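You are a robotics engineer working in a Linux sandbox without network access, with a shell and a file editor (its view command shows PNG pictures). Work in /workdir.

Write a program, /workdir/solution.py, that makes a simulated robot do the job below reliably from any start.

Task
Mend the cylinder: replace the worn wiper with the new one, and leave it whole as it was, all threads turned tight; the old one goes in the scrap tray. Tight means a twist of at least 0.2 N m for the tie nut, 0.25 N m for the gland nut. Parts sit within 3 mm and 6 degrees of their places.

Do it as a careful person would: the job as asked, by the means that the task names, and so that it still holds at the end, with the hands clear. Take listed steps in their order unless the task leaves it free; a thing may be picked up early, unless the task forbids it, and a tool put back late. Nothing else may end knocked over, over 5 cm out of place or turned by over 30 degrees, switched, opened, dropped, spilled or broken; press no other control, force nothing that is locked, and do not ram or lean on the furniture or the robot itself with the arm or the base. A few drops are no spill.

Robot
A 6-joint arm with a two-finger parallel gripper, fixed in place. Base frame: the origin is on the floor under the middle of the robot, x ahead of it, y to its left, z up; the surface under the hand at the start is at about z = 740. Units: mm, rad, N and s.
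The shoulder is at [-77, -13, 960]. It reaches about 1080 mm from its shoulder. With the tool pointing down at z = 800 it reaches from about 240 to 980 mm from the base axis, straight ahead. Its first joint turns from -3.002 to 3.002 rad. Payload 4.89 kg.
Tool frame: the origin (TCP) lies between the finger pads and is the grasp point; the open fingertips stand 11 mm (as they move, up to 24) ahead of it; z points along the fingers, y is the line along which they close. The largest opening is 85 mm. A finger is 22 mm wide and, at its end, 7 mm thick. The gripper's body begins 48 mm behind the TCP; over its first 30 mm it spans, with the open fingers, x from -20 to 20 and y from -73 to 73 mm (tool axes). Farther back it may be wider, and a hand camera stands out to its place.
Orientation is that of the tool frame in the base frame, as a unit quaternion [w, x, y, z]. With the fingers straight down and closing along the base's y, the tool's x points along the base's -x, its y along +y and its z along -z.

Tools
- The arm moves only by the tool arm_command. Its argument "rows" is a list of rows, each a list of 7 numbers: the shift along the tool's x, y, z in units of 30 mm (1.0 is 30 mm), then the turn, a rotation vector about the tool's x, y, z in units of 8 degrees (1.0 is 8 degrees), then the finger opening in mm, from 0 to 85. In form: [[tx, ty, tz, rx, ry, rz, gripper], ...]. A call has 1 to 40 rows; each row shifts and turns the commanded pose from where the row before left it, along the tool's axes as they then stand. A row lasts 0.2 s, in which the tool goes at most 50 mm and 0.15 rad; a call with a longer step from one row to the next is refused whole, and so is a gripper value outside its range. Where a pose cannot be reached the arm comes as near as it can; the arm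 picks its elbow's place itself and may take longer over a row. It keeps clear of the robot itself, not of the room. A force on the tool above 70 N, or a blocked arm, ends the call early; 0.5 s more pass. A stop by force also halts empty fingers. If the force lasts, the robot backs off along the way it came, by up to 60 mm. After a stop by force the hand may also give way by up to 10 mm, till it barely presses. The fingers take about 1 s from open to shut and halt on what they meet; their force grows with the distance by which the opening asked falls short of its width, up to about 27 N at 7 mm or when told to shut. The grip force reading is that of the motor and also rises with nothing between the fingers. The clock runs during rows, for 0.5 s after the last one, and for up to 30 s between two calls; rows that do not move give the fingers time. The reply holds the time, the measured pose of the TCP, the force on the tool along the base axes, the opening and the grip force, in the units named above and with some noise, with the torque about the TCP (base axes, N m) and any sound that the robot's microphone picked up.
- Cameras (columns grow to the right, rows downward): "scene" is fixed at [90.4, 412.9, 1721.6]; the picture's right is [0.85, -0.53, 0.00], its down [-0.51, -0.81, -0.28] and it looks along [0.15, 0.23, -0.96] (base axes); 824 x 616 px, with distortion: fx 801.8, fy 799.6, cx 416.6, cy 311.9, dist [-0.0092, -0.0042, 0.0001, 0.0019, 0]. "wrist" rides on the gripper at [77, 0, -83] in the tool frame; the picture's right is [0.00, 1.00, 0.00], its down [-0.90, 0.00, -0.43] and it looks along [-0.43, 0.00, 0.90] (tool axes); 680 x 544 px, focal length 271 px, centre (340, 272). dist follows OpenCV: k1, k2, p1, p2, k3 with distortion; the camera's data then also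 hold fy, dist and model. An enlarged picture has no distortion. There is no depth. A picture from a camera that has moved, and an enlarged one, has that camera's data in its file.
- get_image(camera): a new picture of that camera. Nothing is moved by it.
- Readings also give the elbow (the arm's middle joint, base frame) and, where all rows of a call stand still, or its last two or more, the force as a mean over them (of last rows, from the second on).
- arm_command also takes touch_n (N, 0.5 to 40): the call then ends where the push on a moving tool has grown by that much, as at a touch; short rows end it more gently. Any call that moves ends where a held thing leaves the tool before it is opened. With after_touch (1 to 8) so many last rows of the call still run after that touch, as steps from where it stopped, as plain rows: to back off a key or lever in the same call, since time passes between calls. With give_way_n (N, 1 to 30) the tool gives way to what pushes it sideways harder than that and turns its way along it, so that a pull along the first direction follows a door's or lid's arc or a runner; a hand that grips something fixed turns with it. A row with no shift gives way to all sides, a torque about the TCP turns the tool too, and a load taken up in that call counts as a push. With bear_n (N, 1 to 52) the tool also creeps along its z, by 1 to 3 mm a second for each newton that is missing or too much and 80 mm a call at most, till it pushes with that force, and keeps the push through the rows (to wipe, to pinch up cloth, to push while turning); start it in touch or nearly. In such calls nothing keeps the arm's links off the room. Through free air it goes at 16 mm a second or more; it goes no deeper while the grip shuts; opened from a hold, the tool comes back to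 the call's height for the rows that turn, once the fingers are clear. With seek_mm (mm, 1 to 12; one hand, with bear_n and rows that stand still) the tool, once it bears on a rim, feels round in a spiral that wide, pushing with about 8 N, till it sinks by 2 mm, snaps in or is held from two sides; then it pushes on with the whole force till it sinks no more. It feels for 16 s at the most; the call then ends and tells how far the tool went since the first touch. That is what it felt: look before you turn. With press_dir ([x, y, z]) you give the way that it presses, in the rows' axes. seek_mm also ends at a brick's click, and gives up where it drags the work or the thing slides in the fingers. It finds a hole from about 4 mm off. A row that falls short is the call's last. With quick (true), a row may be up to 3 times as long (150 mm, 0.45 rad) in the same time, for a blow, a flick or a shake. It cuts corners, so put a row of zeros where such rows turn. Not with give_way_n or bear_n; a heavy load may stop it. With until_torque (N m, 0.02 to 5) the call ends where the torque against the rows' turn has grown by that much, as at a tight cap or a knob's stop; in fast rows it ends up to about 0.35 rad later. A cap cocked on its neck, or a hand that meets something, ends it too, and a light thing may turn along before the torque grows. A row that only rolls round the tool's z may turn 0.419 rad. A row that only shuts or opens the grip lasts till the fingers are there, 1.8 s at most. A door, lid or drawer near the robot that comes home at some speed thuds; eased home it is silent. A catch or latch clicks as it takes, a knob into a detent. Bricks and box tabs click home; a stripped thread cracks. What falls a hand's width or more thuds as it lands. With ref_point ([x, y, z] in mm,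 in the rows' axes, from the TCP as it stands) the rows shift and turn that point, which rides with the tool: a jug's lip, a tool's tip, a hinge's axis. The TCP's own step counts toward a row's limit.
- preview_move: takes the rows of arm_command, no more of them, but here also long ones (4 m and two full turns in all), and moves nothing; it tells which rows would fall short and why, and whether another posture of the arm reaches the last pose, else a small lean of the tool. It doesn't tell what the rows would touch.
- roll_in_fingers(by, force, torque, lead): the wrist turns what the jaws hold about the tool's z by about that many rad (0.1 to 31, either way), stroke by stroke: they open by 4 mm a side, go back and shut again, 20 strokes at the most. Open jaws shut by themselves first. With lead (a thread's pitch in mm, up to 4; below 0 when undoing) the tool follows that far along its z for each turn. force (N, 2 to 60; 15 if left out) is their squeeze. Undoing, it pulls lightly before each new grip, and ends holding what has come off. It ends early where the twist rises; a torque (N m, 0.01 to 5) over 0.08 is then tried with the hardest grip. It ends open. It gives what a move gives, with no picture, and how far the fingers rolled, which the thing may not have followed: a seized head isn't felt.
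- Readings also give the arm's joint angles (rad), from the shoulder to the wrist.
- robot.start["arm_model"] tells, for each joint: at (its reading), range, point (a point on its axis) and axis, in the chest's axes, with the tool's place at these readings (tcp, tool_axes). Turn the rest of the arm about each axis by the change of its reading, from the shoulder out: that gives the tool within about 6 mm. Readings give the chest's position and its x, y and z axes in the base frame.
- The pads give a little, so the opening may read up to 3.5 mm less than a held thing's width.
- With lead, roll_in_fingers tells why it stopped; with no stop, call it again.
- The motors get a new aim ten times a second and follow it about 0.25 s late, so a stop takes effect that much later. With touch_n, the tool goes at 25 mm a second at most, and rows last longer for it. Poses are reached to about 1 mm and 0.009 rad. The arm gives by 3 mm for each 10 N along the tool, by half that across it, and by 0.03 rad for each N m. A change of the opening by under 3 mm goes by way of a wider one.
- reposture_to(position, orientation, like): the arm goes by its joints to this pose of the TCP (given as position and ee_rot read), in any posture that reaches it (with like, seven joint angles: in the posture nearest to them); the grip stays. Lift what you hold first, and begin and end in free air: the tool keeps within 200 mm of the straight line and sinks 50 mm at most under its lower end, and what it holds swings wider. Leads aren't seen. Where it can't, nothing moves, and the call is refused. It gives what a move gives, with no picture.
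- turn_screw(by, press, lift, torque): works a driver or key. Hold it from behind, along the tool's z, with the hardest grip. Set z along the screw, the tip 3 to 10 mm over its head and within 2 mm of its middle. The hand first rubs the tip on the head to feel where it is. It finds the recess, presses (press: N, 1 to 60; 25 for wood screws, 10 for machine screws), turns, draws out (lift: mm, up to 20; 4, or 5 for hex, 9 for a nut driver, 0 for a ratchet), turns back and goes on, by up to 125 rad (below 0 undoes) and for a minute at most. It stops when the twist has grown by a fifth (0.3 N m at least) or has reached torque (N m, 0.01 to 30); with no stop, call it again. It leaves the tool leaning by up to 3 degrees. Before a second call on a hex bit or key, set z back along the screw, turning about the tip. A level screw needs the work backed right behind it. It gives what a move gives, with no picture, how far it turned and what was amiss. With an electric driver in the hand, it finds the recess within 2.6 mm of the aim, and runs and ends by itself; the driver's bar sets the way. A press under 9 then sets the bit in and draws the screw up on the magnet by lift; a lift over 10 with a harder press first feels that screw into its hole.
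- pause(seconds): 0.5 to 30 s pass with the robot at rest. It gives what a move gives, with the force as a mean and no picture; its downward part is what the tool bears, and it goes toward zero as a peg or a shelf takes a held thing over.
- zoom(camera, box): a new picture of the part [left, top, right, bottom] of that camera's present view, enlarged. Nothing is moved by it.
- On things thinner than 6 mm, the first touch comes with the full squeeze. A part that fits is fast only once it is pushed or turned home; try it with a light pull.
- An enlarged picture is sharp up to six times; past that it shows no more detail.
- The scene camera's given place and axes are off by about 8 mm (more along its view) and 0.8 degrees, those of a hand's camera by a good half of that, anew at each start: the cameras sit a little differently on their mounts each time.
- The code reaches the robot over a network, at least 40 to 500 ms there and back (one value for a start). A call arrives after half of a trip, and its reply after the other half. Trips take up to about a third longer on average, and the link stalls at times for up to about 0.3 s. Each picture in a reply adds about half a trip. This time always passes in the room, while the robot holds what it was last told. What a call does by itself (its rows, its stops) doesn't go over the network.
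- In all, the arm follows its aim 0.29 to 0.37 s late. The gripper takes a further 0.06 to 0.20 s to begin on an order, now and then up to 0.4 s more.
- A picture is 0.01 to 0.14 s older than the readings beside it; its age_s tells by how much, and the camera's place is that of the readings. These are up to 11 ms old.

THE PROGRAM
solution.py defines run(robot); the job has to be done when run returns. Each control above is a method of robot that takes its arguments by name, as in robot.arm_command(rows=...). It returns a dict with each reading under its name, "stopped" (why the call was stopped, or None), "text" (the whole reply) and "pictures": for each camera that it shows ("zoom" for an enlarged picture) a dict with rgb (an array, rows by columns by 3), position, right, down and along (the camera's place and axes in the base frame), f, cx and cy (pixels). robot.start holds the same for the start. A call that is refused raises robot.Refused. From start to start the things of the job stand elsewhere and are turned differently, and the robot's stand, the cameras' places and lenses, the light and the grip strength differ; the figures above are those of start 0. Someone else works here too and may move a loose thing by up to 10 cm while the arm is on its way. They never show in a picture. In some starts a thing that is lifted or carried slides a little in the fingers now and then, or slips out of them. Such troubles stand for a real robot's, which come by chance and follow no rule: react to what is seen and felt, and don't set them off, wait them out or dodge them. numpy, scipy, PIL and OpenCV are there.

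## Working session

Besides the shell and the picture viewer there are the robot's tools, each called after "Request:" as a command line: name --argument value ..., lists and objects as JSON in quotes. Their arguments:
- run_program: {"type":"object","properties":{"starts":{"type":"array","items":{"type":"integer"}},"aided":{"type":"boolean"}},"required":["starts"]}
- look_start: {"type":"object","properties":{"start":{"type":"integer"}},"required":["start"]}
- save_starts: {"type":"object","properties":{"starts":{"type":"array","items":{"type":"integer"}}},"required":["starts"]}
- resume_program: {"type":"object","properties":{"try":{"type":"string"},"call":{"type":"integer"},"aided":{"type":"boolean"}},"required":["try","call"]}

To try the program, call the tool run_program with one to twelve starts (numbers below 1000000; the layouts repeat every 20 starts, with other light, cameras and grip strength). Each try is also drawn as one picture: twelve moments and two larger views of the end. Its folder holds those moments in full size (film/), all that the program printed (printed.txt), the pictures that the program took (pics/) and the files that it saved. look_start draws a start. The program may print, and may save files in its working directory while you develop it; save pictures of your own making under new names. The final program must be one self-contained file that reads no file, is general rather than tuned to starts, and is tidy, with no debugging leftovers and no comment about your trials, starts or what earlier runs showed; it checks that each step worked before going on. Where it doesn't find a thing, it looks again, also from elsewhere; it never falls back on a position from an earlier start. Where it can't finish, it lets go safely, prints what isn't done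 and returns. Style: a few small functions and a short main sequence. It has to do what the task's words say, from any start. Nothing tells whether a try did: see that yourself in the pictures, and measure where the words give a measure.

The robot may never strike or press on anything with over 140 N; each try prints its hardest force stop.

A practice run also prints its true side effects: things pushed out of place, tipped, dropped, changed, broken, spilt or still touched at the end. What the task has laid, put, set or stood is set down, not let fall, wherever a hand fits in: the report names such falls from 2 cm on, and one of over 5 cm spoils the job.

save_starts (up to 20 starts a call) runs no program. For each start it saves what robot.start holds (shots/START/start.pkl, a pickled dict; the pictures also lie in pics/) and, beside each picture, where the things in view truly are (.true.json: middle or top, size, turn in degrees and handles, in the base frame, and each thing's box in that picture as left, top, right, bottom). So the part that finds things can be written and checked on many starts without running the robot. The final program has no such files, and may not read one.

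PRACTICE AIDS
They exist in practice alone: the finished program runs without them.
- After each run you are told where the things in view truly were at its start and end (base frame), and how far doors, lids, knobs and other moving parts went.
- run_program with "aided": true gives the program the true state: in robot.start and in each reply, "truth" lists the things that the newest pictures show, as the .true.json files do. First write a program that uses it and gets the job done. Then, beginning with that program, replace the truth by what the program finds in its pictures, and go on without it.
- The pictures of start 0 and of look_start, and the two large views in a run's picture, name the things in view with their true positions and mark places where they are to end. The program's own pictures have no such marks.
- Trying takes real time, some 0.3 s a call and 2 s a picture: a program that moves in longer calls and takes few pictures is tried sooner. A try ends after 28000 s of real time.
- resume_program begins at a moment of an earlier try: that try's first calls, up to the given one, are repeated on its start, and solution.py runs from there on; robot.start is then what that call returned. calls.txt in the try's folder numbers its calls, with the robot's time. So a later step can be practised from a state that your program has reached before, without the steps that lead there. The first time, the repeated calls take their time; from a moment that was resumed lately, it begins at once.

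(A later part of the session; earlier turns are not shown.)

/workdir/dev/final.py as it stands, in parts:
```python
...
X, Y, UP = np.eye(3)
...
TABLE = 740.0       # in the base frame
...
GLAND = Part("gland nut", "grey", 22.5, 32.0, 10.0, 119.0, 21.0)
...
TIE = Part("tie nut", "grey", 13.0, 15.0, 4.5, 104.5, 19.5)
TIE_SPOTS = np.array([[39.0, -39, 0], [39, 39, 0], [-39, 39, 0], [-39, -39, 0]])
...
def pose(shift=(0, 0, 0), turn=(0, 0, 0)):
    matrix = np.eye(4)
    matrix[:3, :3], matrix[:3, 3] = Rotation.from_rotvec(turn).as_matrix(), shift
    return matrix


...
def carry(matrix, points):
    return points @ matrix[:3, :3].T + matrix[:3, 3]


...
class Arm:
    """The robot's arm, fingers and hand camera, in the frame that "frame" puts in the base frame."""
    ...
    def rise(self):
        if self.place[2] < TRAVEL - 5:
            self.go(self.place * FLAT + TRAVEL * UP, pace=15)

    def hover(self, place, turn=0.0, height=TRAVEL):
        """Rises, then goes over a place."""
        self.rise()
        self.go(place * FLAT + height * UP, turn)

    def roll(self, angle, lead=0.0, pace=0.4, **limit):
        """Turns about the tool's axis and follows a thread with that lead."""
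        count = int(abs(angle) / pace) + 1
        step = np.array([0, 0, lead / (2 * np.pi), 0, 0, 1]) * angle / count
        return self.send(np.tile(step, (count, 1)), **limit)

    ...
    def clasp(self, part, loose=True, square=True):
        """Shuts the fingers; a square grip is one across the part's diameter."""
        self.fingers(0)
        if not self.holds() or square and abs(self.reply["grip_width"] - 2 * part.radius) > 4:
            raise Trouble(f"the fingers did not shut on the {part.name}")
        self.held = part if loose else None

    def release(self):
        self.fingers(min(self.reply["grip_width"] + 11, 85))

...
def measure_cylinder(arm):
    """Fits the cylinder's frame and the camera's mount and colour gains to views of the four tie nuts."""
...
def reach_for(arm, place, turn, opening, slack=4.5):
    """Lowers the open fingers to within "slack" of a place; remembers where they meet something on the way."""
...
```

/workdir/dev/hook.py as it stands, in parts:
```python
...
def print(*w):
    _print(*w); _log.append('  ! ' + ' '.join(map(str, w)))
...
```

```bash
cd /workdir && cp dev/final.py solution.py; for r in 027_start64 027_start77; do grep -n "tighten\|regrip\|T tie" runs/$r/log.txt | awk -F: '$1>225 && $1<350' | cut -c1-150 | sed 's/tighten_tie_nut>//' ; echo ======; done | head -150
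```

```text
226:206 388 reach_for>_s p[ 39.2 -39.7 165. ] t-1.12 z[-1  4] F[ 0.1 -0.4  0.1] M[-0.01, -0.03, -0.02] w39.7/0  
231:211 396 reach_for>_s p[ 38.  -39.1 123.9] t-1.11 z[-1  4] F[ 0.1 -0.8 -0.4] M[0.0, -0.01, 0.05] w39.7/0  
235:215 401 regrip>fingers>_s p[ 38.7 -39.4 124.2] t-1.11 z[-1 -6] F[-0.6 -0.9 -0.3] M[-0.04, 0.0, 0.0] w34.6/0  
236:216 402 regrip>roll>_s p[ 38.8 -39.5 124.2] t-1.11 z[-1 -6] F[ 0.4 -0.2 -0.2] M[-0.02, 0.01, 0.02] w34.6/0  
237:217 404 regrip>settle>_s p[ 38.9 -38.4 123.4] t-1.12 z[-6 -1] F[-1.1  0.4 -0.9] M[-0.03, 0.01, -0.01] w34.6/0  
238:218 405 regrip>settle>_s p[ 39.  -39.1 124.8] t-1.11 z[1 8] F[0.1 0.4 0.8] M[0.02, 0.02, 0.01] w34.6/0  
240:220 408 tighten>roll>_s p[ 38.9 -39.1 124.8] t-1.06 z[3 6] F[-0.1  0.7  0.1] M[-0.08, 0.1, 0.15] w24.5/36  
241:221 409 tighten>roll>_s p[ 38.9 -39.1 124.8] t-1.00 z[1 6] F[ 0.1 -0.2  0.6] M[-0.02, 0.09, 0.19] w24.5/34  
242:222 410 tighten>roll>_s p[ 38.9 -39.1 124.8] t-0.94 z[4 4] F[-0.6 -0.3  0.8] M[0.0, 0.11, 0.21] w24.5/35  
243:223 411 tighten>roll>_s p[ 38.8 -39.1 124.8] t-0.89 z[4 4] F[1.5 0.6 0.9] M[0.04, -0.1, 0.25] w24.5/35  
244:224 412 tighten>roll>_s p[ 38.8 -39.1 124.7] t-0.83 z[4 4] F[0.3 0.4 0.2] M[0.0, 0.13, 0.32] w24.5/35  
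245:225 413 tighten>roll>_s p[ 38.8 -39.1 124.7] t-0.77 z[4 4] F[-1.1 -2.1  4. ] M[-0.02, 0.18, 0.35] w24.5/35  
246:226 414 tighten>roll>_s p[ 38.9 -39.1 124.7] t-0.70 z[2 2] F[-0.3 -2.1  3.2] M[-0.13, 0.01, 0.46] w24.5/35  
251:231 426 reach_for>_s p[ 38.4  38.9 164.4] t0.46 z[ 3 -2] F[ 0.1 -0.6  0.3] M[-0.03, 0.02, 0.01] w40.5/0  
255:235 433 reach_for>_s p[ 39.1  39.3 123.6] t0.46 z[-2  4] F[-0.   0.8  0.2] M[-0.01, -0.01, 0.0] w40.5/0  
259:239 438 regrip>fingers>_s p[ 38.6  38.6 123.5] t0.46 z[0 3] F[0.1 0.2 0.6] M[-0.01, 0.05, 0.02] w35.6/0  
260:240 439 regrip>roll>_s p[ 39.3  39.6 123.6] t0.46 z[0 3] F[0.4 0.8 0.1] M[0.01, -0.01, -0.04] w35.6/0  
261:241 441 regrip>settle>_s p[ 38.6  38.8 123.4] t0.46 z[0 3] F[-0.2  0.5  0.8] M[0.0, -0.02, 0.03] w35.6/0  
262:242 442 regrip>settle>_s p[ 38.3  38.7 124.7] t0.46 z[ 5 -3] F[ 0.4 -0.3 -0.9] M[-0.05, -0.01, 0.04] w35.6/0  
263:243 443 regrip>settle>_s p[ 40.   38.6 124.7] t0.46 z[0 3] F[-0.1  0.1  0.1] M[-0.01, -0.01, -0.04] w35.6/0  
264:244 444 regrip>settle>_s p[ 39.3  39.4 123.5] t0.46 z[0 3] F[-0.5 -0.4 -0.2] M[0.02, 0.01, -0.01] w35.6/0  
266:246 447 tighten>roll>_s p[ 39.1  39.6 123.7] t0.51 z[-2  4] F[-1.2 -0.5  0.5] M[-0.04, -0.03, 0.08] w24.2/35  
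267:247 448 tighten>roll>_s p[ 39.1  39.6 123.6] t0.57 z[-2  4] F[ 0.6 -1.7  0.9] M[0.25, -0.05, 0.17] w24.2/35  
268:248 449 tighten>roll>_s p[ 39.1  39.6 123.6] t0.62 z[-2  4] F[1.4 0.9 0.5] M[-0.14, 0.0, 0.16] w24.2/34  
269:249 450 tighten>roll>_s p[ 39.1  39.6 123.6] t0.68 z[0 3] F[-1.2 -0.9  0.2] M[0.03, -0.09, 0.24] w24.2/35  
270:250 451 tighten>roll>_s p[ 39.2  39.5 123.6] t0.74 z[-3  3] F[-0.1  1.1 -0.4] M[-0.01, -0.04, 0.29] w24.2/35  
271:251 452 tighten>roll>_s p[ 39.2  39.5 123.6] t0.80 z[0 3] F[-0.3 -2.   1.9] M[0.24, -0.07, 0.28] w24.2/34  
272:252 454 tighten>roll>_s p[ 39.3  39.6 123.6] t0.85 z[-3  0] F[0.1 0.2 0.3] M[0.2, -0.16, 0.45] w24.2/35  
277:257 468 reach_for>_s p[-39.3  39.6 164.5] t-1.12 z[2 2] F[-0.3 -0.1 -0.1] M[0.04, -0.02, -0.01] w40.5/0  
282:262 476 reach_for>_s p[-38.3  39.3 124. ] t-1.12 z[-7 -5] F[-0.6 -0.1  0.2] M[-0.01, 0.02, -0.03] w40.5/0  
284:264 479 regrip>fingers>_s p[-39.1  38.7 124.3] t-1.12 z[2 2] F[ 0.  -0.4  0.4] M[-0.01, -0.02, -0.02] w34.8/0  
285:265 480 regrip>roll>_s p[-39.1  38.7 124.3] t-1.12 z[2 2] F[0.6 0.5 0. ] M[-0.02, 0.0, -0.02] w34.8/0  
286:266 482 regrip>settle>_s p[-39.1  38.7 124.3] t-1.12 z[2 2] F[0.1 0.1 0.2] M[-0.01, 0.01, 0.01] w34.8/0  
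288:268 484 tighten>roll>_s p[-39.   38.9 123.3] t-1.06 z[0 2] F[ 0.4 -0.4  0.9] M[-0.03, 0.08, 0.19] w24.4/35  
289:269 486 tighten>roll>_s p[-39.   38.9 123.3] t-1.00 z[0 0] F[-0.6 -1.1 -0.7] M[-0.05, 0.04, 0.19] w24.4/35  
290:270 487 tighten>roll>_s p[-39.1  38.8 123.3] t-0.95 z[0 0] F[-0.2 -1.1 -0.3] M[0.01, -0.13, 0.34] w24.4/35  
291:271 488 tighten>roll>_s p[-39.2  38.9 123.3] t-0.89 z[0 0] F[ 0.8  0.7 -3.3] M[0.02, 0.12, 0.38] w24.4/35  
296:276 502 reach_for>_s p[-39.4 -39.8 164.2] t0.46 z[ 7 -5] F[ 1.2  0.6 -0.7] M[0.0, -0.01, 0.01] w40.5/0  
298:278 506 reach_for>_s p[-39.2 -38.7 125.1] t0.45 z[-7 -3] F[-0.4  0.3 -0.8] M[-0.03, 0.04, 0.02] w40.5/0  
301:281 510 regrip>fingers>_s p[-39.2 -38.7 124.1] t0.46 z[ 8 -3] F[-0.1  0.8  0.7] M[-0.02, 0.02, -0.01] w35.3/0  
302:282 511 regrip>roll>_s p[-39.2 -38.7 124.1] t0.46 z[ 8 -3] F[-0.8  0.8  0.6] M[-0.01, 0.0, 0.02] w35.3/0  
303:283 512 regrip>settle>_s p[-39.  -38.7 124.1] t0.46 z[-7 -3] F[ 0.3  0.  -0.5] M[-0.01, 0.03, 0.03] w35.3/0  
305:285 514 tighten>roll>_s p[-38.9 -38.8 124.2] t0.51 z[-5 -4] F[0.1 1.3 0.2] M[-0.15, 0.0, 0.14] w24.3/35  
306:286 516 tighten>roll>_s p[-38.9 -38.8 124.2] t0.57 z[-5 -3] F[ 0.1  1.3 -0.3] M[-0.09, -0.03, 0.25] w24.3/35  
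307:287 517 tighten>roll>_s p[-38.9 -38.8 124.2] t0.63 z[-5 -3] F[ 0.3 -0.7  0.7] M[0.07, -0.09, 0.26] w24.3/34  
308:288 518 tighten>roll>_s p[-38.8 -38.9 124.2] t0.68 z[-5 -3] F[0.3 0.3 0.3] M[0.13, -0.09, 0.36] w24.3/34  
313:  T tie nut [-39. -39. 104.] yaw -59.0 tilt 0 z [ 97. 112.] 
314:  T tie nut [-39.2  38.7 104. ] yaw -59.0 tilt 0 z [ 97. 112.] 
315:  T tie nut [ 38.8 -38.9 104. ] yaw -69.0 tilt 0 z [ 97. 112.] 
316:  T tie nut [ 38.6  38.9 104. ] yaw -69.0 tilt 0 z [ 97. 112.] 
======
240:220 408 reach_for>_s p[ 39.2 -38.5 164.3] t-1.11 z[ 1 -2] F[-0.4 -1.   0.6] M[-0.02, 0.02, -0.01] w39.1/0  
244:224 414 reach_for>_s p[ 38.8 -38.7 123.9] t-1.12 z[-5  3] F[-0.   0.2 -0.5] M[0.01, 0.03, 0.01] w39.1/0  
249:229 421 regrip>fingers>_s p[ 39.3 -39.5 124.1] t-1.11 z[2 1] F[-0.1  0.9  0. ] M[-0.01, -0.05, 0.03] w35.1/0  
250:230 422 regrip>roll>_s p[ 39.3 -39.5 124.1] t-1.11 z[4 1] F[-0.   0.6 -0.6] M[-0.02, 0.0, 0.0] w35.1/0  
251:231 423 regrip>settle>_s p[ 39.2 -38.  124.1] t-1.12 z[-3 -5] F[1.1 0.  0.7] M[0.01, -0.02, -0.01] w35.1/0  
252:232 424 regrip>settle>_s p[ 38.6 -38.7 124.3] t-1.11 z[3 3] F[ 0.  -0.3 -0.2] M[0.02, 0.02, 0.02] w35.1/0  
254:234 427 tighten>roll>_s p[ 38.5 -38.9 124.2] t-1.06 z[2 1] F[ 0.1  0.5 -0.6] M[0.04, 0.02, 0.11] w24.4/28  
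255:235 428 tighten>roll>_s p[ 38.5 -38.9 124.2] t-1.00 z[2 1] F[-2.   1.7 -0.7] M[0.03, 0.02, 0.22] w24.4/28  
256:236 429 tighten>roll>_s p[ 38.6 -38.9 124.2] t-0.94 z[3 3] F[-0.2 -0.7  0. ] M[-0.04, 0.04, 0.2] w24.4/28  
257:237 430 tighten>roll>_s p[ 38.6 -38.9 124.2] t-0.88 z[2 6] F[-1.6  2.1  0.2] M[0.05, -0.02, 0.24] w24.4/28  
258:238 431 tighten>roll>_s p[ 38.6 -38.9 124.2] t-0.83 z[0 6] F[-1.   2.  -0.2] M[-0.03, 0.05, 0.27] w24.4/28  
259:239 432 tighten>roll>_s p[ 38.6 -38.9 124.2] t-0.76 z[3 7] F[-0.4 -0.   0.2] M[-0.09, 0.11, 0.32] w24.4/28  
260:240 433 tighten>roll>_s p[ 38.7 -38.9 124.2] t-0.71 z[1 6] F[0.1 1.1 0. ] M[-0.05, 0.11, 0.37] w24.4/28  
265:245 445 reach_for>_s p[ 38.9  39.3 164.2] t0.45 z[ 0 -4] F[ 0.3 -0.2 -1.1] M[0.02, -0.02, 0.02] w40.5/0  
267:247 449 reach_for>_s p[ 38.9  39.2 123.8] t0.45 z[ 1 -2] F[-0.7  0.6  0.1] M[-0.01, -0.03, 0.02] w40.4/0  
269:249 452 regrip>fingers>_s p[ 38.9  39.2 123.8] t0.45 z[ 1 -2] F[-0.4  0.3  0.6] M[-0.02, -0.03, 0.02] w35.8/0  
270:250 453 regrip>roll>_s p[ 38.9  39.2 123.8] t0.45 z[ 1 -2] F[-0.2 -0.5  0.3] M[-0.02, 0.03, -0.03] w35.8/0  
271:251 454 regrip>settle>_s p[ 39.5  38.3 123.8] t0.45 z[ 1 -2] F[-0.   0.3 -0.5] M[0.04, 0.02, 0.01] w35.8/0  
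272:252 456 regrip>settle>_s p[ 38.9  39.3 123.8] t0.45 z[ 1 -2] F[0.7 0.2 0.5] M[0.03, 0.04, 0.02] w35.8/0  
274:254 458 tighten>roll>_s p[ 39.1  39.2 123.8] t0.51 z[ 1 10] F[1.3 0.5 0. ] M[-0.03, -0.03, 0.09] w24.2/28  
275:255 459 tighten>roll>_s p[ 39.2  39.2 123.8] t0.57 z[1 7] F[0.5 0.7 0.8] M[-0.02, -0.01, 0.11] w24.2/28  
276:256 460 tighten>roll>_s p[ 39.1  39.2 123.8] t0.63 z[1 7] F[-0.1 -1.7 -0.2] M[0.01, 0.04, 0.15] w24.2/27  
277:257 461 tighten>roll>_s p[ 39.1  39.2 123.8] t0.69 z[3 8] F[ 0.9 -0.9  0.6] M[0.01, 0.04, 0.2] w24.2/28  
278:258 462 tighten>roll>_s p[ 39.1  39.2 123.8] t0.75 z[4 6] F[1.6 1.4 0. ] M[-0.04, -0.09, 0.27] w24.2/28  
279:259 463 tighten>roll>_s p[ 39.1  39.2 123.8] t0.80 z[4 6] F[ 0.9  0.1 -0.1] M[0.01, -0.04, 0.34] w24.2/28  
280:260 464 tighten>roll>_s p[ 39.1  39.2 123.8] t0.86 z[4 6] F[-0.8 -1.8  1.4] M[-0.01, 0.01, 0.38] w24.2/28  
285:265 478 reach_for>_s p[-39.8  39.4 163.7] t-1.11 z[-5  3] F[0.3 0.1 0.4] M[0.02, 0.01, 0.0] w40.7/0  
289:269 485 reach_for>_s p[-39.   38.8 124.7] t-1.11 z[ 1 -2] F[0.2 0.  0.1] M[0.02, -0.01, -0.02] w40.7/0  
291:271 488 regrip>fingers>_s p[-39.1  38.9 123.9] t-1.11 z[-4  1] F[ 0.3 -0.4  0.1] M[0.03, 0.01, 0.03] w35.9/0  
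292:272 489 regrip>roll>_s p[-39.   38.9 123.9] t-1.11 z[-4  1] F[-1.2  0.7 -0.4] M[0.01, -0.03, -0.01] w35.9/0  
293:273 490 regrip>settle>_s p[-39.   38.9 123.9] t-1.11 z[ 3 -3] F[ 0.4 -0.2  0.6] M[0.0, 0.01, -0.01] w35.9/0  
295:275 492 tighten>roll>_s p[-39.1  38.9 123.9] t-1.07 z[ 1 -2] F[ 0.3 -0.4  0.5] M[0.09, 0.0, 0.24] w24.2/28  
296:276 494 tighten>roll>_s p[-39.1  38.9 123.9] t-1.00 z[ 3 -5] F[-0.7 -0.2  0.6] M[0.0, -0.03, 0.3] w24.2/28  
297:277 494 tighten>roll>_s p[-39.1  38.9 123.9] t-0.95 z[ 3 -5] F[-0.5  0.1  0.6] M[0.08, -0.08, 0.31] w24.2/28  
298:278 496 tighten>roll>_s p[-39.1  38.9 123.9] t-0.89 z[ 2 -5] F[-1.5 -2.4  0.4] M[-0.02, -0.03, 0.39] w24.2/28  
303:283 508 reach_for>_s p[-38.4 -39.1 163.9] t0.46 z[-3  1] F[ 0.  -0.5 -0.4] M[0.0, 0.02, 0.01] w40.7/0  
308:288 516 reach_for>_s p[-39.8 -39.  123.8] t0.46 z[ 5 -4] F[-0.7 -0.6  0.9] M[-0.02, -0.02, -0.01] w40.7/0  
315:295 525 regrip>fingers>_s p[-39.  -38.4 123.8] t0.46 z[-1  2] F[ 0.8 -0.3 -0.8] M[0.01, 0.02, 0.04] w34.6/0  
316:296 526 regrip>roll>_s p[-39.  -38.4 123.8] t0.46 z[-1  2] F[-0.7 -0.4  0.4] M[0.0, 0.04, 0.02] w34.6/0  
317:297 528 regrip>settle>_s p[-39.7 -39.1 123.9] t0.46 z[-1  2] F[-1.  -0.3  0. ] M[0.0, -0.01, -0.03] w34.6/0  
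318:298 529 regrip>settle>_s p[-38.9 -39.9 124. ] t0.46 z[-1  2] F[ 0.2 -0.3  0.2] M[0.04, 0.02, 0.0] w34.6/0  
319:299 530 regrip>settle>_s p[-39.1 -38.1 123.9] t0.45 z[ 1 -9] F[-0.3  0.6  0.6] M[0.01, 0.01, 0.0] w34.6/0  
320:300 532 regrip>settle>_s p[-39.6 -38.9 123.9] t0.46 z[0 4] F[0.3 0.5 0.5] M[0.03, -0.01, 0.04] w34.6/0  
322:302 534 tighten>roll>_s p[-39.  -39.3 124.2] t0.51 z[0 4] F[-0.4  0.3  0.1] M[-0.12, -0.1, 0.2] w24.5/27  
323:303 535 tighten>roll>_s p[-39.  -39.3 124.2] t0.57 z[-3  1] F[-1.8 -4.1  1.3] M[0.06, 0.14, 0.2] w24.5/28  
324:304 536 tighten>roll>_s p[-39.  -39.2 124.2] t0.63 z[-2 -1] F[-2.1 -2.1 -0.8] M[-0.15, -0.11, 0.3] w24.5/28  
325:305 537 tighten>roll>_s p[-39.  -39.2 124.2] t0.69 z[-2 -1] F[-1.4 -3.   0.2] M[-0.02, 0.06, 0.31] w24.5/28  
326:306 538 tighten>roll>_s p[-39.  -39.2 124.2] t0.75 z[-1  2] F[-0.1 -1.   0.7] M[0.02, 0.01, 0.36] w24.5/27  
331:  T tie nut [-39.  -39.2 103.9] yaw -17.0 tilt 0 z [ 97. 112.] 
332:  T tie nut [-39.1  38.8 103.9] yaw -13.0 tilt 0 z [ 97. 112.] 
333:  T tie nut [ 39.  -39.1 103.9] yaw -24.0 tilt 0 z [ 97. 112.] 
334:  T tie nut [ 38.9  38.9 103.9] yaw -24.0 tilt 0 z [ 97. 112.] 
======
```

```bash
cd /workdir && cat > dev/m1.py <<'E'


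def run(robot):
    robot.start["pictures"] = robot.get_image(camera="wrist")["pictures"]
    robot.start.setdefault("arm_model", dict(point=[[60, 0, 0]])); robot.start.setdefault("chest position", [0, 0, 960])
    arm = Arm(robot)
    arm.frame = pose((720, -230, TABLE), np.radians(-90) * UP)
    for i, went in ((2, 10), (3, 20), (0, 24)):
        spot = TIE_SPOTS[i]
        turn = np.pi / 4 * np.sign(spot[0] * spot[1]) - 0.33 + np.radians(went)
        reach_for(arm, spot + (TIE.seat + TIE.grip) * UP, turn, 2 * TIE.radius + 14)
        arm.clasp(TIE, loose=False)
        seen = [f"{np.degrees(arm.turn - turn):.1f}:{arm.reply['moment'][2]:.2f}"]
        for _ in range(22):
            arm.roll(WAY * 0.004)
            m = robot.pause(seconds=1)["moment"][2]
            seen.append(f"{np.degrees(arm.turn - turn):.1f}:{(m + arm.reply['moment'][2]) / 2:.2f}")
        print(i, ' '.join(seen))
        arm.release(); arm.rise()
    arm.hover(-60 * Y, height=300)
E
(cat dev/final.py dev/m1.py; echo "WAY = -1") > solution.py
```

```text
(no output)
```

Request:
resume_program --try "029_start116" --call 419

```text
start 116: the program ran to its end; ended at 1030 s after 171 calls; force stops 0; side effects: none; picture: runs/032_start116/film.png
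truly, at the start (base frame, mm): cylinder barrel middle [720.0, -230.0, 793.0], turned -90.0 degrees; piston rod middle [720.0, -230.0, 835.0], turned -90.0 degrees; cylinder head middle [720.0, -247.0, 834.0], turned -90.0 degrees; wiper middle [798.0, -332.0, 745.0], turned -58.0 degrees; tie nut middle [681.0, -191.0, 844.0], turned -90.0 degrees; tie nut middle [759.0, -191.0, 844.0], turned -90.0 degrees; tie nut middle [681.0, -269.0, 844.0], turned -90.0 degrees; tie nut middle [759.0, -269.0, 844.0], turned -90.0 degrees; port cap middle [720.0, -154.0, 776.0], turned -90.0 degrees; port cap middle [720.0, -306.0, 847.0], turned -90.0 degrees; gland nut middle [720.0, -230.0, 859.0], turned -90.0 degrees; clamp pad middle [720.0, -230.0, 896.0], turned -90.0 degrees; scrap top [650.0, -489.0, 744.0], turned 95.0 degrees; scrap tray middle [650.0, -489.0, 754.0], turned 95.0 degrees
truly, at the end (base frame, mm): cylinder head middle [720.0, -247.0, 834.0], turned -90.0 degrees; tie nut middle [681.0, -191.0, 844.0], turned -109.0 degrees; tie nut middle [759.0, -191.0, 844.0], turned -99.0 degrees; tie nut middle [681.0, -269.0, 844.0], turned -113.0 degrees; tie nut middle [759.0, -269.0, 844.0], turned -111.0 degrees; port cap middle [720.0, -154.0, 776.0], turned -90.0 degrees; port cap middle [720.0, -306.0, 847.0], turned -90.0 degrees; gland nut middle [720.0, -230.0, 859.0], turned -34.0 degrees; clamp pad middle [720.0, -231.0, 896.0], turned -90.0 degrees; worn wiper middle [647.0, -490.0, 749.0], turned -91.0 degrees; scrap top [650.0, -489.0, 744.0], turned 95.0 degrees; leaflet middle [942.0, -150.0, 873.0], turned -89.0 degrees; scrap tray middle [650.0, -489.0, 754.0], turned 95.0 degrees
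2 -0.4:0.11 -0.5:0.10 -0.5:0.12 -0.8:0.10 -1.3:0.00 -1.4:0.06 -1.5:0.03 -1.6:0.03 -1.6:0.07 -2.1:-0.02 -2.3:0.01 -2.6:-0.07 -2.8:-0.02 -2.9:0.02 -3.2:-0.06 -3.3:0.00 -3.6:-0.04 -3.7:-0.02 -3.9:-0.10 -4.2:-0.09 -4.5:-0.05 -4.8:-0.10 -5.0:-0.07
3 0.2:0.10 0.1:0.16 -0.4:0.15 -0.6:0.11 -0.8:0.09 -1.1:0.15 -1.1:0.09 -1.4:0.10 -1.6:0.07 -1.8:0.15 -1.9:0.07 -2.1:-0.03 -2.6:0.03 -2.6:0.07 -2.8:-0.02 -3.0:-0.05 -3.4:-0.04 -3.5:-0.01 -3.6:-0.12 -4.0:0.00 -4.1:-0.12 -4.4:-0.06 -4.6:-0.14
0 -0.5:0.23 -0.6:0.17 -0.8:0.14 -1.1:0.14 -1.3:0.11 -1.5:0.15 -1.6:0.07 -1.7:0.08 -1.9:0.03 -2.0:0.06 -2.4:-0.08 -2.8:0.05 -2.8:0.05 -3.1:-0.02 -3.3:0.03 -3.5:-0.11 -3.8:-0.01 -4.0:-0.08 -4.1:-0.04 -4.4:-0.12 -4.7:-0.04 -4.8:-0.12 -5.1:-0.05
```

```bash
cd /workdir && (cat dev/final.py dev/m1.py; echo "WAY = 1") > solution.py
```

```text
(no output)
```

Request:
resume_program --try "029_start116" --call 419

```text
start 116: the program ran to its end; ended at 1037 s after 175 calls; force stops 0; side effects: none; picture: runs/033_start116/film.png
truly, at the start (base frame, mm): cylinder barrel middle [720.0, -230.0, 793.0], turned -90.0 degrees; piston rod middle [720.0, -230.0, 835.0], turned -90.0 degrees; cylinder head middle [720.0, -247.0, 834.0], turned -90.0 degrees; wiper middle [798.0, -332.0, 745.0], turned -58.0 degrees; tie nut middle [681.0, -191.0, 844.0], turned -90.0 degrees; tie nut middle [759.0, -191.0, 844.0], turned -90.0 degrees; tie nut middle [681.0, -269.0, 844.0], turned -90.0 degrees; tie nut middle [759.0, -269.0, 844.0], turned -90.0 degrees; port cap middle [720.0, -154.0, 776.0], turned -90.0 degrees; port cap middle [720.0, -306.0, 847.0], turned -90.0 degrees; gland nut middle [720.0, -230.0, 859.0], turned -90.0 degrees; clamp pad middle [720.0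, -230.0, 896.0], turned -90.0 degrees; scrap top [650.0, -489.0, 744.0], turned 95.0 degrees; scrap tray middle [650.0, -489.0, 754.0], turned 95.0 degrees
truly, at the end (base frame, mm): cylinder head middle [720.0, -247.0, 834.0], turned -90.0 degrees; tie nut middle [681.0, -191.0, 844.0], turned -116.0 degrees; tie nut middle [759.0, -191.0, 844.0], turned -107.0 degrees; tie nut middle [681.0, -269.0, 844.0], turned -120.0 degrees; tie nut middle [759.0, -269.0, 844.0], turned -111.0 degrees; port cap middle [720.0, -154.0, 776.0], turned -90.0 degrees; port cap middle [720.0, -306.0, 847.0], turned -90.0 degrees; gland nut middle [720.0, -230.0, 859.0], turned -34.0 degrees; clamp pad middle [720.0, -231.0, 896.0], turned -90.0 degrees; worn wiper middle [647.0, -490.0, 749.0], turned -91.0 degrees; scrap top [650.0, -489.0, 744.0], turned 95.0 degrees; leaflet middle [942.0, -150.0, 873.0], turned -89.0 degrees; scrap tray middle [650.0, -489.0, 754.0], turned 95.0 degrees
2 -0.3:0.07 -0.2:0.18 0.0:0.12 0.5:0.14 0.6:0.11 0.7:0.14 0.9:0.17 1.2:0.12 1.3:0.14 1.6:0.17 2.0:0.17 2.1:0.14 2.3:0.14 2.6:0.17 2.8:0.16 3.0:0.09 3.2:0.18 3.3:0.18 3.6:0.15 3.9:0.17 4.1:0.23 4.4:0.18 4.6:0.12
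3 -0.1:0.13 -0.2:0.16 -0.0:0.24 0.1:0.20 0.2:0.22 0.6:0.22 0.7:0.21 1.1:0.30 1.6:0.21 1.6:0.25 1.7:0.17 1.9:0.22 2.1:0.21 2.4:0.16 2.6:0.22 2.8:0.20 2.9:0.24 3.5:0.26 3.5:0.17 4.0:0.26 4.2:0.21 4.2:0.20 4.3:0.17
0 0.1:0.12 0.0:0.17 0.0:0.24 0.2:0.26 0.4:0.24 0.6:0.24 1.0:0.23 1.1:0.17 1.4:0.32 1.8:0.17 1.9:0.25 2.0:0.23 2.2:0.30 2.7:0.28 2.8:0.23 3.1:0.25 3.3:0.31 3.5:0.17 3.8:0.23 3.9:0.25 4.2:0.24 4.3:0.20 4.6:0.29
```

```bash
cd /workdir && cp dev/final.py solution.py
```

```text
(no output)
```

```bash
cd /workdir && cat > dev/m2.py <<'E'


def run(robot):
    robot.start["pictures"] = robot.get_image(camera="wrist")["pictures"]
    robot.start.setdefault("arm_model", dict(point=[[60, 0, 0]])); robot.start.setdefault("chest position", [0, 0, 960])
    arm = Arm(robot)
    arm.frame = pose((720, -230, TABLE), np.radians(-90) * UP)
    for i, went, step, count in ((2, 10, 0.06, 10), (1, 21, 0.03, 10), (None, 0, 0.06, 6)):
        part, spot = (GLAND, 0 * X) if i is None else (TIE, TIE_SPOTS[i])
        turn = 0.1 if i is None else np.pi / 4 * np.sign(spot[0] * spot[1]) - 0.33 + np.radians(went)
        reach_for(arm, spot + (part.seat + part.grip) * UP, turn, 2 * part.radius + 14)
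        arm.clasp(part, loose=False)
        print(part.name, i, arm.reply["moment"], arm.reply["grip_width"], arm.reply["grip_force"])
        for _ in range(count):
            arm.roll(step)
            first = arm.reply
            rest = [robot.pause(seconds=s) for s in (0.5, 0.5, 1, 2, 4, 8)]
            print(f"{np.degrees(arm.turn - turn):.1f}", first["moment"][2], [r["moment"][2] for r in rest], rest[-1]["grip_width"],
                  [l for r in [first] + rest for l in r["text"].split("\n") if "heard" in l] or "")
        arm.release(); arm.rise()
    print(rest[-1]["text"])
    arm.hover(-60 * Y, height=300)
E
cat dev/final.py dev/m2.py > solution.py
```

```text
(no output)
```

Request:
resume_program --try "029_start116" --call 419

```text
start 116: the program ran to its end; ended at 1415 s after 228 calls; force stops 0; side effects: none; picture: runs/034_start116/film.png
truly, at the start (base frame, mm): cylinder barrel middle [720.0, -230.0, 793.0], turned -90.0 degrees; piston rod middle [720.0, -230.0, 835.0], turned -90.0 degrees; cylinder head middle [720.0, -247.0, 834.0], turned -90.0 degrees; wiper middle [798.0, -332.0, 745.0], turned -58.0 degrees; tie nut middle [681.0, -191.0, 844.0], turned -90.0 degrees; tie nut middle [759.0, -191.0, 844.0], turned -90.0 degrees; tie nut middle [681.0, -269.0, 844.0], turned -90.0 degrees; tie nut middle [759.0, -269.0, 844.0], turned -90.0 degrees; port cap middle [720.0, -154.0, 776.0], turned -90.0 degrees; port cap middle [720.0, -306.0, 847.0], turned -90.0 degrees; gland nut middle [720.0, -230.0, 859.0], turned -90.0 degrees; clamp pad middle [720.0, -230.0, 896.0], turned -90.0 degrees; scrap top [650.0, -489.0, 744.0], turned 95.0 degrees; scrap tray middle [650.0, -489.0, 754.0], turned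 95.0 degrees
truly, at the end (base frame, mm): cylinder head middle [720.0, -247.0, 834.0], turned -90.0 degrees; tie nut middle [681.0, -191.0, 844.0], turned -110.0 degrees; tie nut middle [759.0, -191.0, 844.0], turned -119.0 degrees; tie nut middle [681.0, -269.0, 844.0], turned -113.0 degrees; tie nut middle [759.0, -269.0, 844.0], turned -127.0 degrees; port cap middle [720.0, -154.0, 776.0], turned -90.0 degrees; port cap middle [720.0, -306.0, 847.0], turned -90.0 degrees; gland nut middle [720.0, -230.0, 859.0], turned -35.0 degrees; clamp pad middle [720.0, -231.0, 896.0], turned -90.0 degrees; worn wiper middle [647.0, -490.0, 749.0], turned -91.0 degrees; scrap top [650.0, -489.0, 744.0], turned 95.0 degrees; leaflet middle [942.0, -150.0, 873.0], turned -89.0 degrees; scrap tray middle [650.0, -489.0, 754.0], turned 95.0 degrees
tie nut 2 [-0.03, 0.0, 0.09] 24.5 31.7
3.0 0.19 [0.14, 0.09, 0.14, 0.16, 0.18, 0.11] 24.5 
6.0 0.37 [0.19, 0.17, 0.15, 0.11, 0.14, 0.14] 24.0 
9.3 0.44 [0.24, 0.17, 0.17, 0.15, 0.16, 0.11] 24.4 
12.6 0.49 [0.29, 0.16, 0.18, 0.19, 0.18, 0.22] 24.4 
15.9 0.43 [0.32, 0.22, 0.17, 0.28, 0.25, 0.24] 24.4 
20.1 0.23 [0.28, 0.18, 0.24, 0.15, 0.26, 0.14] 24.7 
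23.2 0.33 [0.18, 0.2, 0.19, 0.18, 0.12, 0.13] 25.1 
26.4 0.37 [0.23, 0.15, 0.14, 0.23, 0.27, 0.21] 25.1 
30.3 0.32 [0.25, 0.17, 0.07, 0.17, 0.06, 0.1] 25.5 
33.9 0.23 [0.13, 0.04, 0.09, 0.02, 0.06, 0.08] 26.0 
tie nut 1 [0.05, -0.09, 0.26] 24.3 31.6
0.7 0.42 [0.2, 0.15, 0.21, 0.16, 0.18, 0.13] 24.3 
2.3 0.49 [0.28, 0.19, 0.18, 0.2, 0.16, 0.18] 24.3 
4.1 0.45 [0.24, 0.21, 0.18, 0.23, 0.2, 0.18] 24.3 
5.7 0.54 [0.29, 0.23, 0.2, 0.25, 0.21, 0.16] 24.3 
7.4 0.52 [0.33, 0.26, 0.22, 0.23, 0.23, 0.22] 24.3 
9.1 0.48 [0.31, 0.27, 0.21, 0.22, 0.23, 0.18] 24.3 
11.1 0.37 [0.24, 0.21, 0.28, 0.25, 0.29, 0.14] 24.3 
12.4 0.43 [0.37, 0.25, 0.25, 0.27, 0.25, 0.18] 24.3 
14.2 0.48 [0.38, 0.24, 0.24, 0.24, 0.24, 0.22] 24.3 
15.9 0.4 [0.35, 0.3, 0.26, 0.26, 0.27, 0.22] 24.3 
gland nut None [0.17, -0.05, -0.06] 45.4 31.4
2.9 0.41 [0.37, 0.25, -0.03, 0.06, 0.14, 0.16] 45.9 
6.2 0.4 [0.11, 0.01, 0.09, 0.2, -0.05, 0.1] 45.9 
10.0 0.21 [0.08, -0.04, -0.09, -0.12, -0.06, -0.13] 45.8 
13.6 0.14 [0.08, 0.01, 0.04, -0.11, -0.14, 0.0] 45.4 
16.3 0.49 [0.34, 0.04, 0.17, 0.04, 0.26, 0.12] 45.4 
19.6 0.59 [0.32, 0.34, 0.33, 0.15, 0.05, 0.31] 45.4 
clock: 1408.9
position: [720.8, -230.6, 880.2]
ee_rot: [0.0, 0.225, 0.974, 0.0]
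force: [-0.4, -3.0, 0.1]
mean force: [-0.74, -3.1, 0.04]
moment: [-0.23, 0.06, 0.31]
grip_width: 45.4
grip_force: 29.9
joint angles: [-0.529, 0.606, 0.0, 1.463, 2.07, 1.571, -0.073]
elbow: [274.2, -113.7, 1311.3]
chest position: [-0.0, -0.0, 960.1]
chest axes: [[1.0, 0.0, 0.0], [0.0, 1.0, 0.0001], [0.0, -0.0001, 1.0]]
```

```bash
cd /workdir && cp dev/final.py solution.py; cat runs/034_start116/printed.txt | head -60
```

```text
tie nut 2 [-0.03, 0.0, 0.09] 24.5 31.7
3.0 0.19 [0.14, 0.09, 0.14, 0.16, 0.18, 0.11] 24.5 
6.0 0.37 [0.19, 0.17, 0.15, 0.11, 0.14, 0.14] 24.0 
9.3 0.44 [0.24, 0.17, 0.17, 0.15, 0.16, 0.11] 24.4 
12.6 0.49 [0.29, 0.16, 0.18, 0.19, 0.18, 0.22] 24.4 
15.9 0.43 [0.32, 0.22, 0.17, 0.28, 0.25, 0.24] 24.4 
20.1 0.23 [0.28, 0.18, 0.24, 0.15, 0.26, 0.14] 24.7 
23.2 0.33 [0.18, 0.2, 0.19, 0.18, 0.12, 0.13] 25.1 
26.4 0.37 [0.23, 0.15, 0.14, 0.23, 0.27, 0.21] 25.1 
30.3 0.32 [0.25, 0.17, 0.07, 0.17, 0.06, 0.1] 25.5 
33.9 0.23 [0.13, 0.04, 0.09, 0.02, 0.06, 0.08] 26.0 
tie nut 1 [0.05, -0.09, 0.26] 24.3 31.6
0.7 0.42 [0.2, 0.15, 0.21, 0.16, 0.18, 0.13] 24.3 
2.3 0.49 [0.28, 0.19, 0.18, 0.2, 0.16, 0.18] 24.3 
4.1 0.45 [0.24, 0.21, 0.18, 0.23, 0.2, 0.18] 24.3 
5.7 0.54 [0.29, 0.23, 0.2, 0.25, 0.21, 0.16] 24.3 
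7.4 0.52 [0.33, 0.26, 0.22, 0.23, 0.23, 0.22] 24.3 
9.1 0.48 [0.31, 0.27, 0.21, 0.22, 0.23, 0.18] 24.3 
11.1 0.37 [0.24, 0.21, 0.28, 0.25, 0.29, 0.14] 24.3 
12.4 0.43 [0.37, 0.25, 0.25, 0.27, 0.25, 0.18] 24.3 
14.2 0.48 [0.38, 0.24, 0.24, 0.24, 0.24, 0.22] 24.3 
15.9 0.4 [0.35, 0.3, 0.26, 0.26, 0.27, 0.22] 24.3 
gland nut None [0.17, -0.05, -0.06] 45.4 31.4
2.9 0.41 [0.37, 0.25, -0.03, 0.06, 0.14, 0.16] 45.9 
6.2 0.4 [0.11, 0.01, 0.09, 0.2, -0.05, 0.1] 45.9 
10.0 0.21 [0.08, -0.04, -0.09, -0.12, -0.06, -0.13] 45.8 
13.6 0.14 [0.08, 0.01, 0.04, -0.11, -0.14, 0.0] 45.4 
16.3 0.49 [0.34, 0.04, 0.17, 0.04, 0.26, 0.12] 45.4 
19.6 0.59 [0.32, 0.34, 0.33, 0.15, 0.05, 0.31] 45.4 
clock: 1408.9
position: [720.8, -230.6, 880.2]
ee_rot: [0.0, 0.225, 0.974, 0.0]
force: [-0.4, -3.0, 0.1]
mean force: [-0.74, -3.1, 0.04]
moment: [-0.23, 0.06, 0.31]
grip_width: 45.4
grip_force: 29.9
joint angles: [-0.529, 0.606, 0.0, 1.463, 2.07, 1.571, -0.073]
elbow: [274.2, -113.7, 1311.3]
chest position: [-0.0, -0.0, 960.1]
chest axes: [[1.0, 0.0, 0.0], [0.0, 1.0, 0.0001], [0.0, -0.0001, 1.0]]
```

```bash
cd /workdir && grep -v "arm_command\|pause" runs/029_start116/calls.txt | tr '\n' ';'; echo; grep -h "clasp>fingers" runs/02[3-7]*/log.txt >/dev/null; for d in runs/02[3-7]*; do echo -n "$(basename $d) "; grep "tighten>roll" $d/log.txt | sed 's/.*\///' | awk '{s+=$1;n++} END{if(n) printf "%.0f; ", s/n}'; done
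```

```text
4 6.9 s get_image;7 14.7 s zoom;10 18.2 s zoom;13 24.3 s zoom;16 28.8 s zoom;19 35.0 s zoom;22 38.6 s zoom;25 47.1 s zoom;40 69.9 s get_image;48 86.9 s zoom;114 214.2 s get_image;122 232.7 s get_image;125 238.0 s get_image;128 243.0 s zoom;145 272.0 s get_image;153 288.3 s get_image;249 442.2 s zoom;252 446.0 s get_image;255 451.1 s zoom;272 487.3 s zoom;275 495.4 s zoom;286 516.0 s zoom;289 519.2 s zoom;292 523.1 s get_image;295 528.4 s zoom;311 558.8 s zoom;314 563.1 s zoom;382 702.8 s zoom;385 706.0 s zoom;388 709.9 s get_image;391 714.6 s zoom;407 745.1 s zoom;410 749.2 s zoom;418 762.0 s zoom;
023_start21 32; 023_start22 38; 023_start23 28; 023_start24 32; 023_start26 41; 023_start27 43; 023_start31 38; 023_start32 36; 023_start34 023_start37 33; 023_start38 41; 023_start39 43; 024_start34 33; 024_start41 35; 024_start42 30; 024_start44 29; 024_start46 30; 024_start47 44; 024_start52 29; 024_start55 35; 025_start44 29; 025_start45 27; 025_start48 26; 025_start49 27; 025_start50 025_start53 37; 025_start56 33; 025_start58 34; 026_start40 45; 026_start43 27; 026_start64 35; 026_start70 30; 026_start73 39; 026_start76 026_start77 28; 026_start79 37; 027_start64 35; 027_start70 30; 027_start76 42; 027_start77 28; 027_start81 39; 027_start92 36; 
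```

```bash
cd /workdir && cat > dev/m3.py <<'E'


def run(robot):
    arm = Arm(robot)
    measure_cylinder(arm)
    heard = []

    def yaws():
        arm.hover(-40 * Y, height=260)
        t = robot.get_image(camera="wrist")["truth"]
        base = np.degrees(np.arctan2(arm.frame[1, 0], arm.frame[0, 0]))
        print("  yaws", [(x["name"][0], carry(inv(arm.frame), np.array(x["centre"], float))[:2].round(-1).tolist(), round(base - x["yaw"])) for x in t if "nut" in x["name"]])

    def rested():
        first = arm.reply["moment"][2]
        heard.extend(l for l in arm.reply["text"].split("\n") if "heard" in l)
        robot.pause(seconds=1)
        return f"{first:.2f}/{np.mean([robot.pause(seconds=0.5)['moment'][2] for _ in range(4)]):.2f}/{arm.reply['grip_width']}"

    for lap in range(2):
        for spot, pace in zip(TIE_SPOTS, (0.01, 0.025, 0.06, 0.15)):
            turn = np.pi / 4 * np.sign(spot[0] * spot[1]) - 0.33
            reach_for(arm, spot + (TIE.seat + TIE.grip) * UP, turn, 2 * TIE.radius + 14)
            arm.clasp(TIE, loose=False)
            seen = []
            for _ in range(6):
                arm.roll(0.13, pace=pace); seen.append(rested())
            print("tie", pace, *seen, arm.reply["grip_force"], heard)
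            arm.release(); arm.rise()
        yaws()
    for lap in range(2):
        reach_for(arm, (GLAND.seat + GLAND.grip) * UP, -0.5, 2 * GLAND.radius + 14)
        arm.clasp(GLAND, loose=False)
        seen = []
        for _ in range(8):
            arm.roll(0.13, pace=0.025); seen.append(rested())
        print("gland", *seen, heard)
        arm.release(); arm.rise()
        yaws()
E
cat dev/final.py dev/m3.py > solution.py
```

```text
(no output)
```

Request:
run_program --starts '[48,40]' --aided true

```text
start 48: the program ran to its end; ended at 791 s after 552 calls; force stops 0; side effects: none; picture: runs/035_start48/film.png
truly, at the start (base frame, mm): cylinder barrel middle [707.0, 311.0, 793.0], turned -45.0 degrees; piston rod middle [707.0, 311.0, 835.0], turned -45.0 degrees; cylinder head middle [719.0, 299.0, 834.0], turned -45.0 degrees; wiper middle [640.0, 190.0, 745.0], turned 176.0 degrees; tie nut middle [652.0, 311.0, 844.0], turned -45.0 degrees; tie nut middle [707.0, 366.0, 844.0], turned -45.0 degrees; tie nut middle [707.0, 256.0, 844.0], turned -45.0 degrees; tie nut middle [762.0, 311.0, 844.0], turned -45.0 degrees; port cap middle [653.0, 365.0, 776.0], turned -45.0 degrees; port cap middle [761.0, 257.0, 847.0], turned -45.0 degrees; gland nut middle [707.0, 311.0, 859.0], turned -45.0 degrees; clamp pad middle [707.0, 311.0, 896.0], turned -45.0 degrees; scrap top [869.0, 268.0, 744.0], turned 76.0 degrees
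truly, at the end (base frame, mm): cylinder head middle [719.0, 299.0, 834.0], turned -45.0 degrees; wiper middle [640.0, 190.0, 745.0], turned 176.0 degrees; tie nut middle [652.0, 311.0, 844.0], turned -68.0 degrees; tie nut middle [707.0, 366.0, 844.0], turned -67.0 degrees; tie nut middle [707.0, 256.0, 844.0], turned -72.0 degrees; tie nut middle [762.0, 311.0, 844.0], turned -73.0 degrees; port cap middle [653.0, 365.0, 776.0], turned -45.0 degrees; port cap middle [761.0, 257.0, 847.0], turned -45.0 degrees; gland nut middle [707.0, 311.0, 859.0], turned -63.0 degrees; clamp pad middle [707.0, 311.0, 896.0], turned -45.0 degrees; scrap top [869.0, 268.0, 744.0], turned 76.0 degrees; scrap tray middle [869.0, 268.0, 754.0], turned 76.0 degrees; leaflet middle [872.0, 519.0, 873.0], turned -45.0 degrees
tie 0.01 0.15/0.09/24.5 0.29/0.14/24.5 0.29/0.17/24.5 0.32/0.13/25.1 0.25/0.10/25.8 0.14/0.03/25.9 26.3 []
tie 0.025 0.15/0.07/24.3 0.21/0.11/24.3 0.34/0.15/24.3 0.33/0.18/24.6 0.18/0.11/25.8 0.23/0.07/26.0 26.2 []
tie 0.06 0.25/0.12/24.4 0.41/0.15/24.4 0.31/0.12/25.2 0.14/0.07/25.7 0.16/0.02/25.9 0.08/-0.08/25.6 25.8 []
tie 0.15 0.26/0.10/24.3 0.43/0.12/24.3 0.36/0.12/25.4 0.13/0.09/25.8 0.21/0.09/25.9 0.10/-0.03/25.6 26.0 []
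  yaws [('t', [-40.0, -40.0], 18), ('t', [-40.0, 40.0], 15), ('t', [40.0, -40.0], 25), ('t', [40.0, 40.0], 28), ('g', [-0.0, -0.0], 0)]
tie 0.01 0.11/-0.04/25.3 0.01/-0.10/24.8 0.27/0.11/24.0 0.30/0.14/24.8 0.28/0.11/25.8 0.20/0.05/26.1 25.9 []
tie 0.025 0.18/0.01/25.8 0.07/-0.08/25.1 0.07/-0.08/24.3 0.41/0.22/24.7 0.28/0.13/25.4 0.26/0.10/26.2 25.7 []
tie 0.06 -0.09/-0.11/24.3 0.34/0.11/24.0 0.39/0.15/24.7 0.32/0.10/25.5 0.21/0.08/25.8 0.13/-0.04/25.8 25.6 []
tie 0.15 -0.01/-0.08/24.9 0.29/0.04/24.0 0.40/0.20/24.3 0.35/0.15/25.3 0.26/0.10/25.2 0.15/0.04/26.1 25.8 []
  yaws [('t', [-40.0, -40.0], 23), ('t', [-40.0, 40.0], 22), ('t', [40.0, -40.0], 27), ('t', [40.0, 40.0], 29), ('g', [-0.0, -0.0], 0)]
gland 0.33/0.13/45.7 0.39/0.06/45.8 0.16/-0.10/45.5 0.54/0.07/45.3 0.31/0.31/45.4 0.40/0.07/46.4 0.00/-0.03/45.6 0.47/0.25/45.6 []
  yaws [('t', [-40.0, -40.0], 23), ('t', [-40.0, 40.0], 22), ('t', [40.0, -40.0], 27), ('t', [40.0, 40.0], 29), ('g', [-0.0, -0.0], 17)]
gland 0.16/-0.13/45.8 0.47/0.22/45.8 0.34/0.11/45.8 0.15/-0.06/45.7 0.58/0.17/45.2 0.31/0.03/45.9 0.22/-0.01/45.7 0.50/0.09/45.0 []
  yaws [('t', [-40.0, -40.0], 23), ('t', [-40.0, 40.0], 22), ('t', [40.0, -40.0], 27), ('t', [40.0, 40.0], 28), ('g', [-0.0, -0.0], 18)]

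start 40: the program ran to its end; ended at 774 s after 537 calls; force stops 0; side effects: none; picture: runs/035_start40/film.png
truly, at the start (base frame, mm): cylinder barrel middle [280.0, 670.0, 793.0], turned 0.0 degrees; piston rod middle [280.0, 670.0, 835.0], turned 0.0 degrees; cylinder head middle [297.0, 670.0, 834.0], turned 0.0 degrees; wiper middle [113.0, 683.0, 745.0], turned 27.0 degrees; tie nut middle [241.0, 631.0, 844.0], turned 0.0 degrees; tie nut middle [241.0, 709.0, 844.0], turned 0.0 degrees; tie nut middle [319.0, 631.0, 844.0], turned 0.0 degrees; tie nut middle [319.0, 709.0, 844.0], turned 0.0 degrees; port cap middle [204.0, 670.0, 776.0], turned 0.0 degrees; port cap middle [356.0, 670.0, 847.0], turned 0.0 degrees; gland nut middle [280.0, 670.0, 859.0], turned 0.0 degrees; clamp pad middle [280.0, 670.0, 896.0], turned 0.0 degrees; scrap top [318.0, 519.0, 744.0], turned 47.0 degrees; leaflet middle [133.0, 888.0, 873.0], turned -3.0 degrees
truly, at the end (base frame, mm): cylinder head middle [297.0, 670.0, 834.0], turned 0.0 degrees; wiper middle [113.0, 683.0, 745.0], turned 27.0 degrees; tie nut middle [241.0, 631.0, 844.0], turned -30.0 degrees; tie nut middle [241.0, 709.0, 844.0], turned -29.0 degrees; tie nut middle [319.0, 631.0, 844.0], turned -39.0 degrees; tie nut middle [319.0, 709.0, 844.0], turned -35.0 degrees; port cap middle [204.0, 670.0, 776.0], turned 0.0 degrees; port cap middle [356.0, 670.0, 847.0], turned 0.0 degrees; gland nut middle [280.0, 670.0, 859.0], turned -20.0 degrees; clamp pad middle [280.0, 670.0, 896.0], turned 0.0 degrees; scrap top [318.0, 519.0, 744.0], turned 47.0 degrees; scrap tray middle [318.0, 519.0, 754.0], turned 47.0 degrees; leaflet middle [133.0, 888.0, 873.0], turned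 -3.0 degrees
tie 0.01 0.15/0.09/24.6 0.23/0.10/24.6 0.36/0.14/24.6 0.46/0.19/24.6 0.57/0.33/24.9 0.51/0.23/25.2 44.4 []
tie 0.025 0.15/0.06/24.3 0.24/0.14/23.9 0.43/0.18/24.3 0.55/0.24/24.4 0.56/0.24/24.9 0.44/0.17/25.5 45.0 []
tie 0.06 0.39/0.18/24.4 0.51/0.21/24.4 0.63/0.28/24.4 0.48/0.19/24.9 0.38/0.14/25.6 0.21/-0.03/26.3 44.6 []
tie 0.15 0.27/0.08/24.7 0.38/0.18/24.7 0.59/0.21/24.7 0.67/0.29/24.7 0.52/0.18/25.2 0.33/0.15/25.9 44.9 []
  yaws [('t', [-40.0, -40.0], 30), ('t', [-40.0, 40.0], 24), ('t', [40.0, -40.0], 38), ('t', [40.0, 40.0], 35), ('g', [-0.0, 0.0], 0)]
tie 0.01 0.30/0.15/25.6 0.24/0.01/26.1 0.09/-0.10/25.6 -0.12/-0.21/24.6 0.44/0.30/24.0 0.36/0.25/25.0 45.0 []
tie 0.025 0.34/0.09/25.9 0.15/-0.10/25.8 -0.08/-0.15/25.1 0.13/-0.04/24.0 0.57/0.27/24.9 0.48/0.22/25.8 45.1 []
tie 0.06 0.06/-0.13/25.4 -0.18/-0.21/24.4 0.53/0.20/24.4 0.57/0.30/24.9 0.48/0.23/25.6 0.32/0.15/25.6 45.2 []
tie 0.15 0.22/-0.07/26.0 0.07/-0.15/25.6 -0.11/-0.23/24.2 0.66/0.32/24.2 0.52/0.24/25.1 0.42/0.09/25.8 45.4 []
  yaws [('t', [-40.0, -40.0], 30), ('t', [-40.0, 40.0], 29), ('t', [40.0, -40.0], 39), ('t', [40.0, 40.0], 35), ('g', [-0.0, 0.0], 0)]
gland 0.39/0.19/45.5 0.66/0.22/45.5 0.47/-0.08/45.8 0.10/-0.04/45.7 0.75/0.28/45.7 0.59/0.16/46.2 0.30/-0.05/45.5 0.53/0.17/45.3 []
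  yaws [('t', [-40.0, -40.0], 30), ('t', [-40.0, 40.0], 29), ('t', [40.0, -40.0], 39), ('t', [40.0, 40.0], 35), ('g', [-0.0, 0.0], 18)]
gland 0.28/-0.08/45.7 0.59/0.20/45.1 0.64/0.16/45.8 0.39/-0.11/45.8 0.45/0.19/45.1 0.61/0.10/45.9 0.43/0.01/46.1 0.36/-0.01/45.0 []
  yaws [('t', [-40.0, -40.0], 30), ('t', [-40.0, 40.0], 29), ('t', [40.0, -40.0], 39), ('t', [40.0, 40.0], 35), ('g', [-0.0, 0.0], 20)]
```

```bash
cd /workdir && cp dev/final.py solution.py
```

```text
(no output)
```

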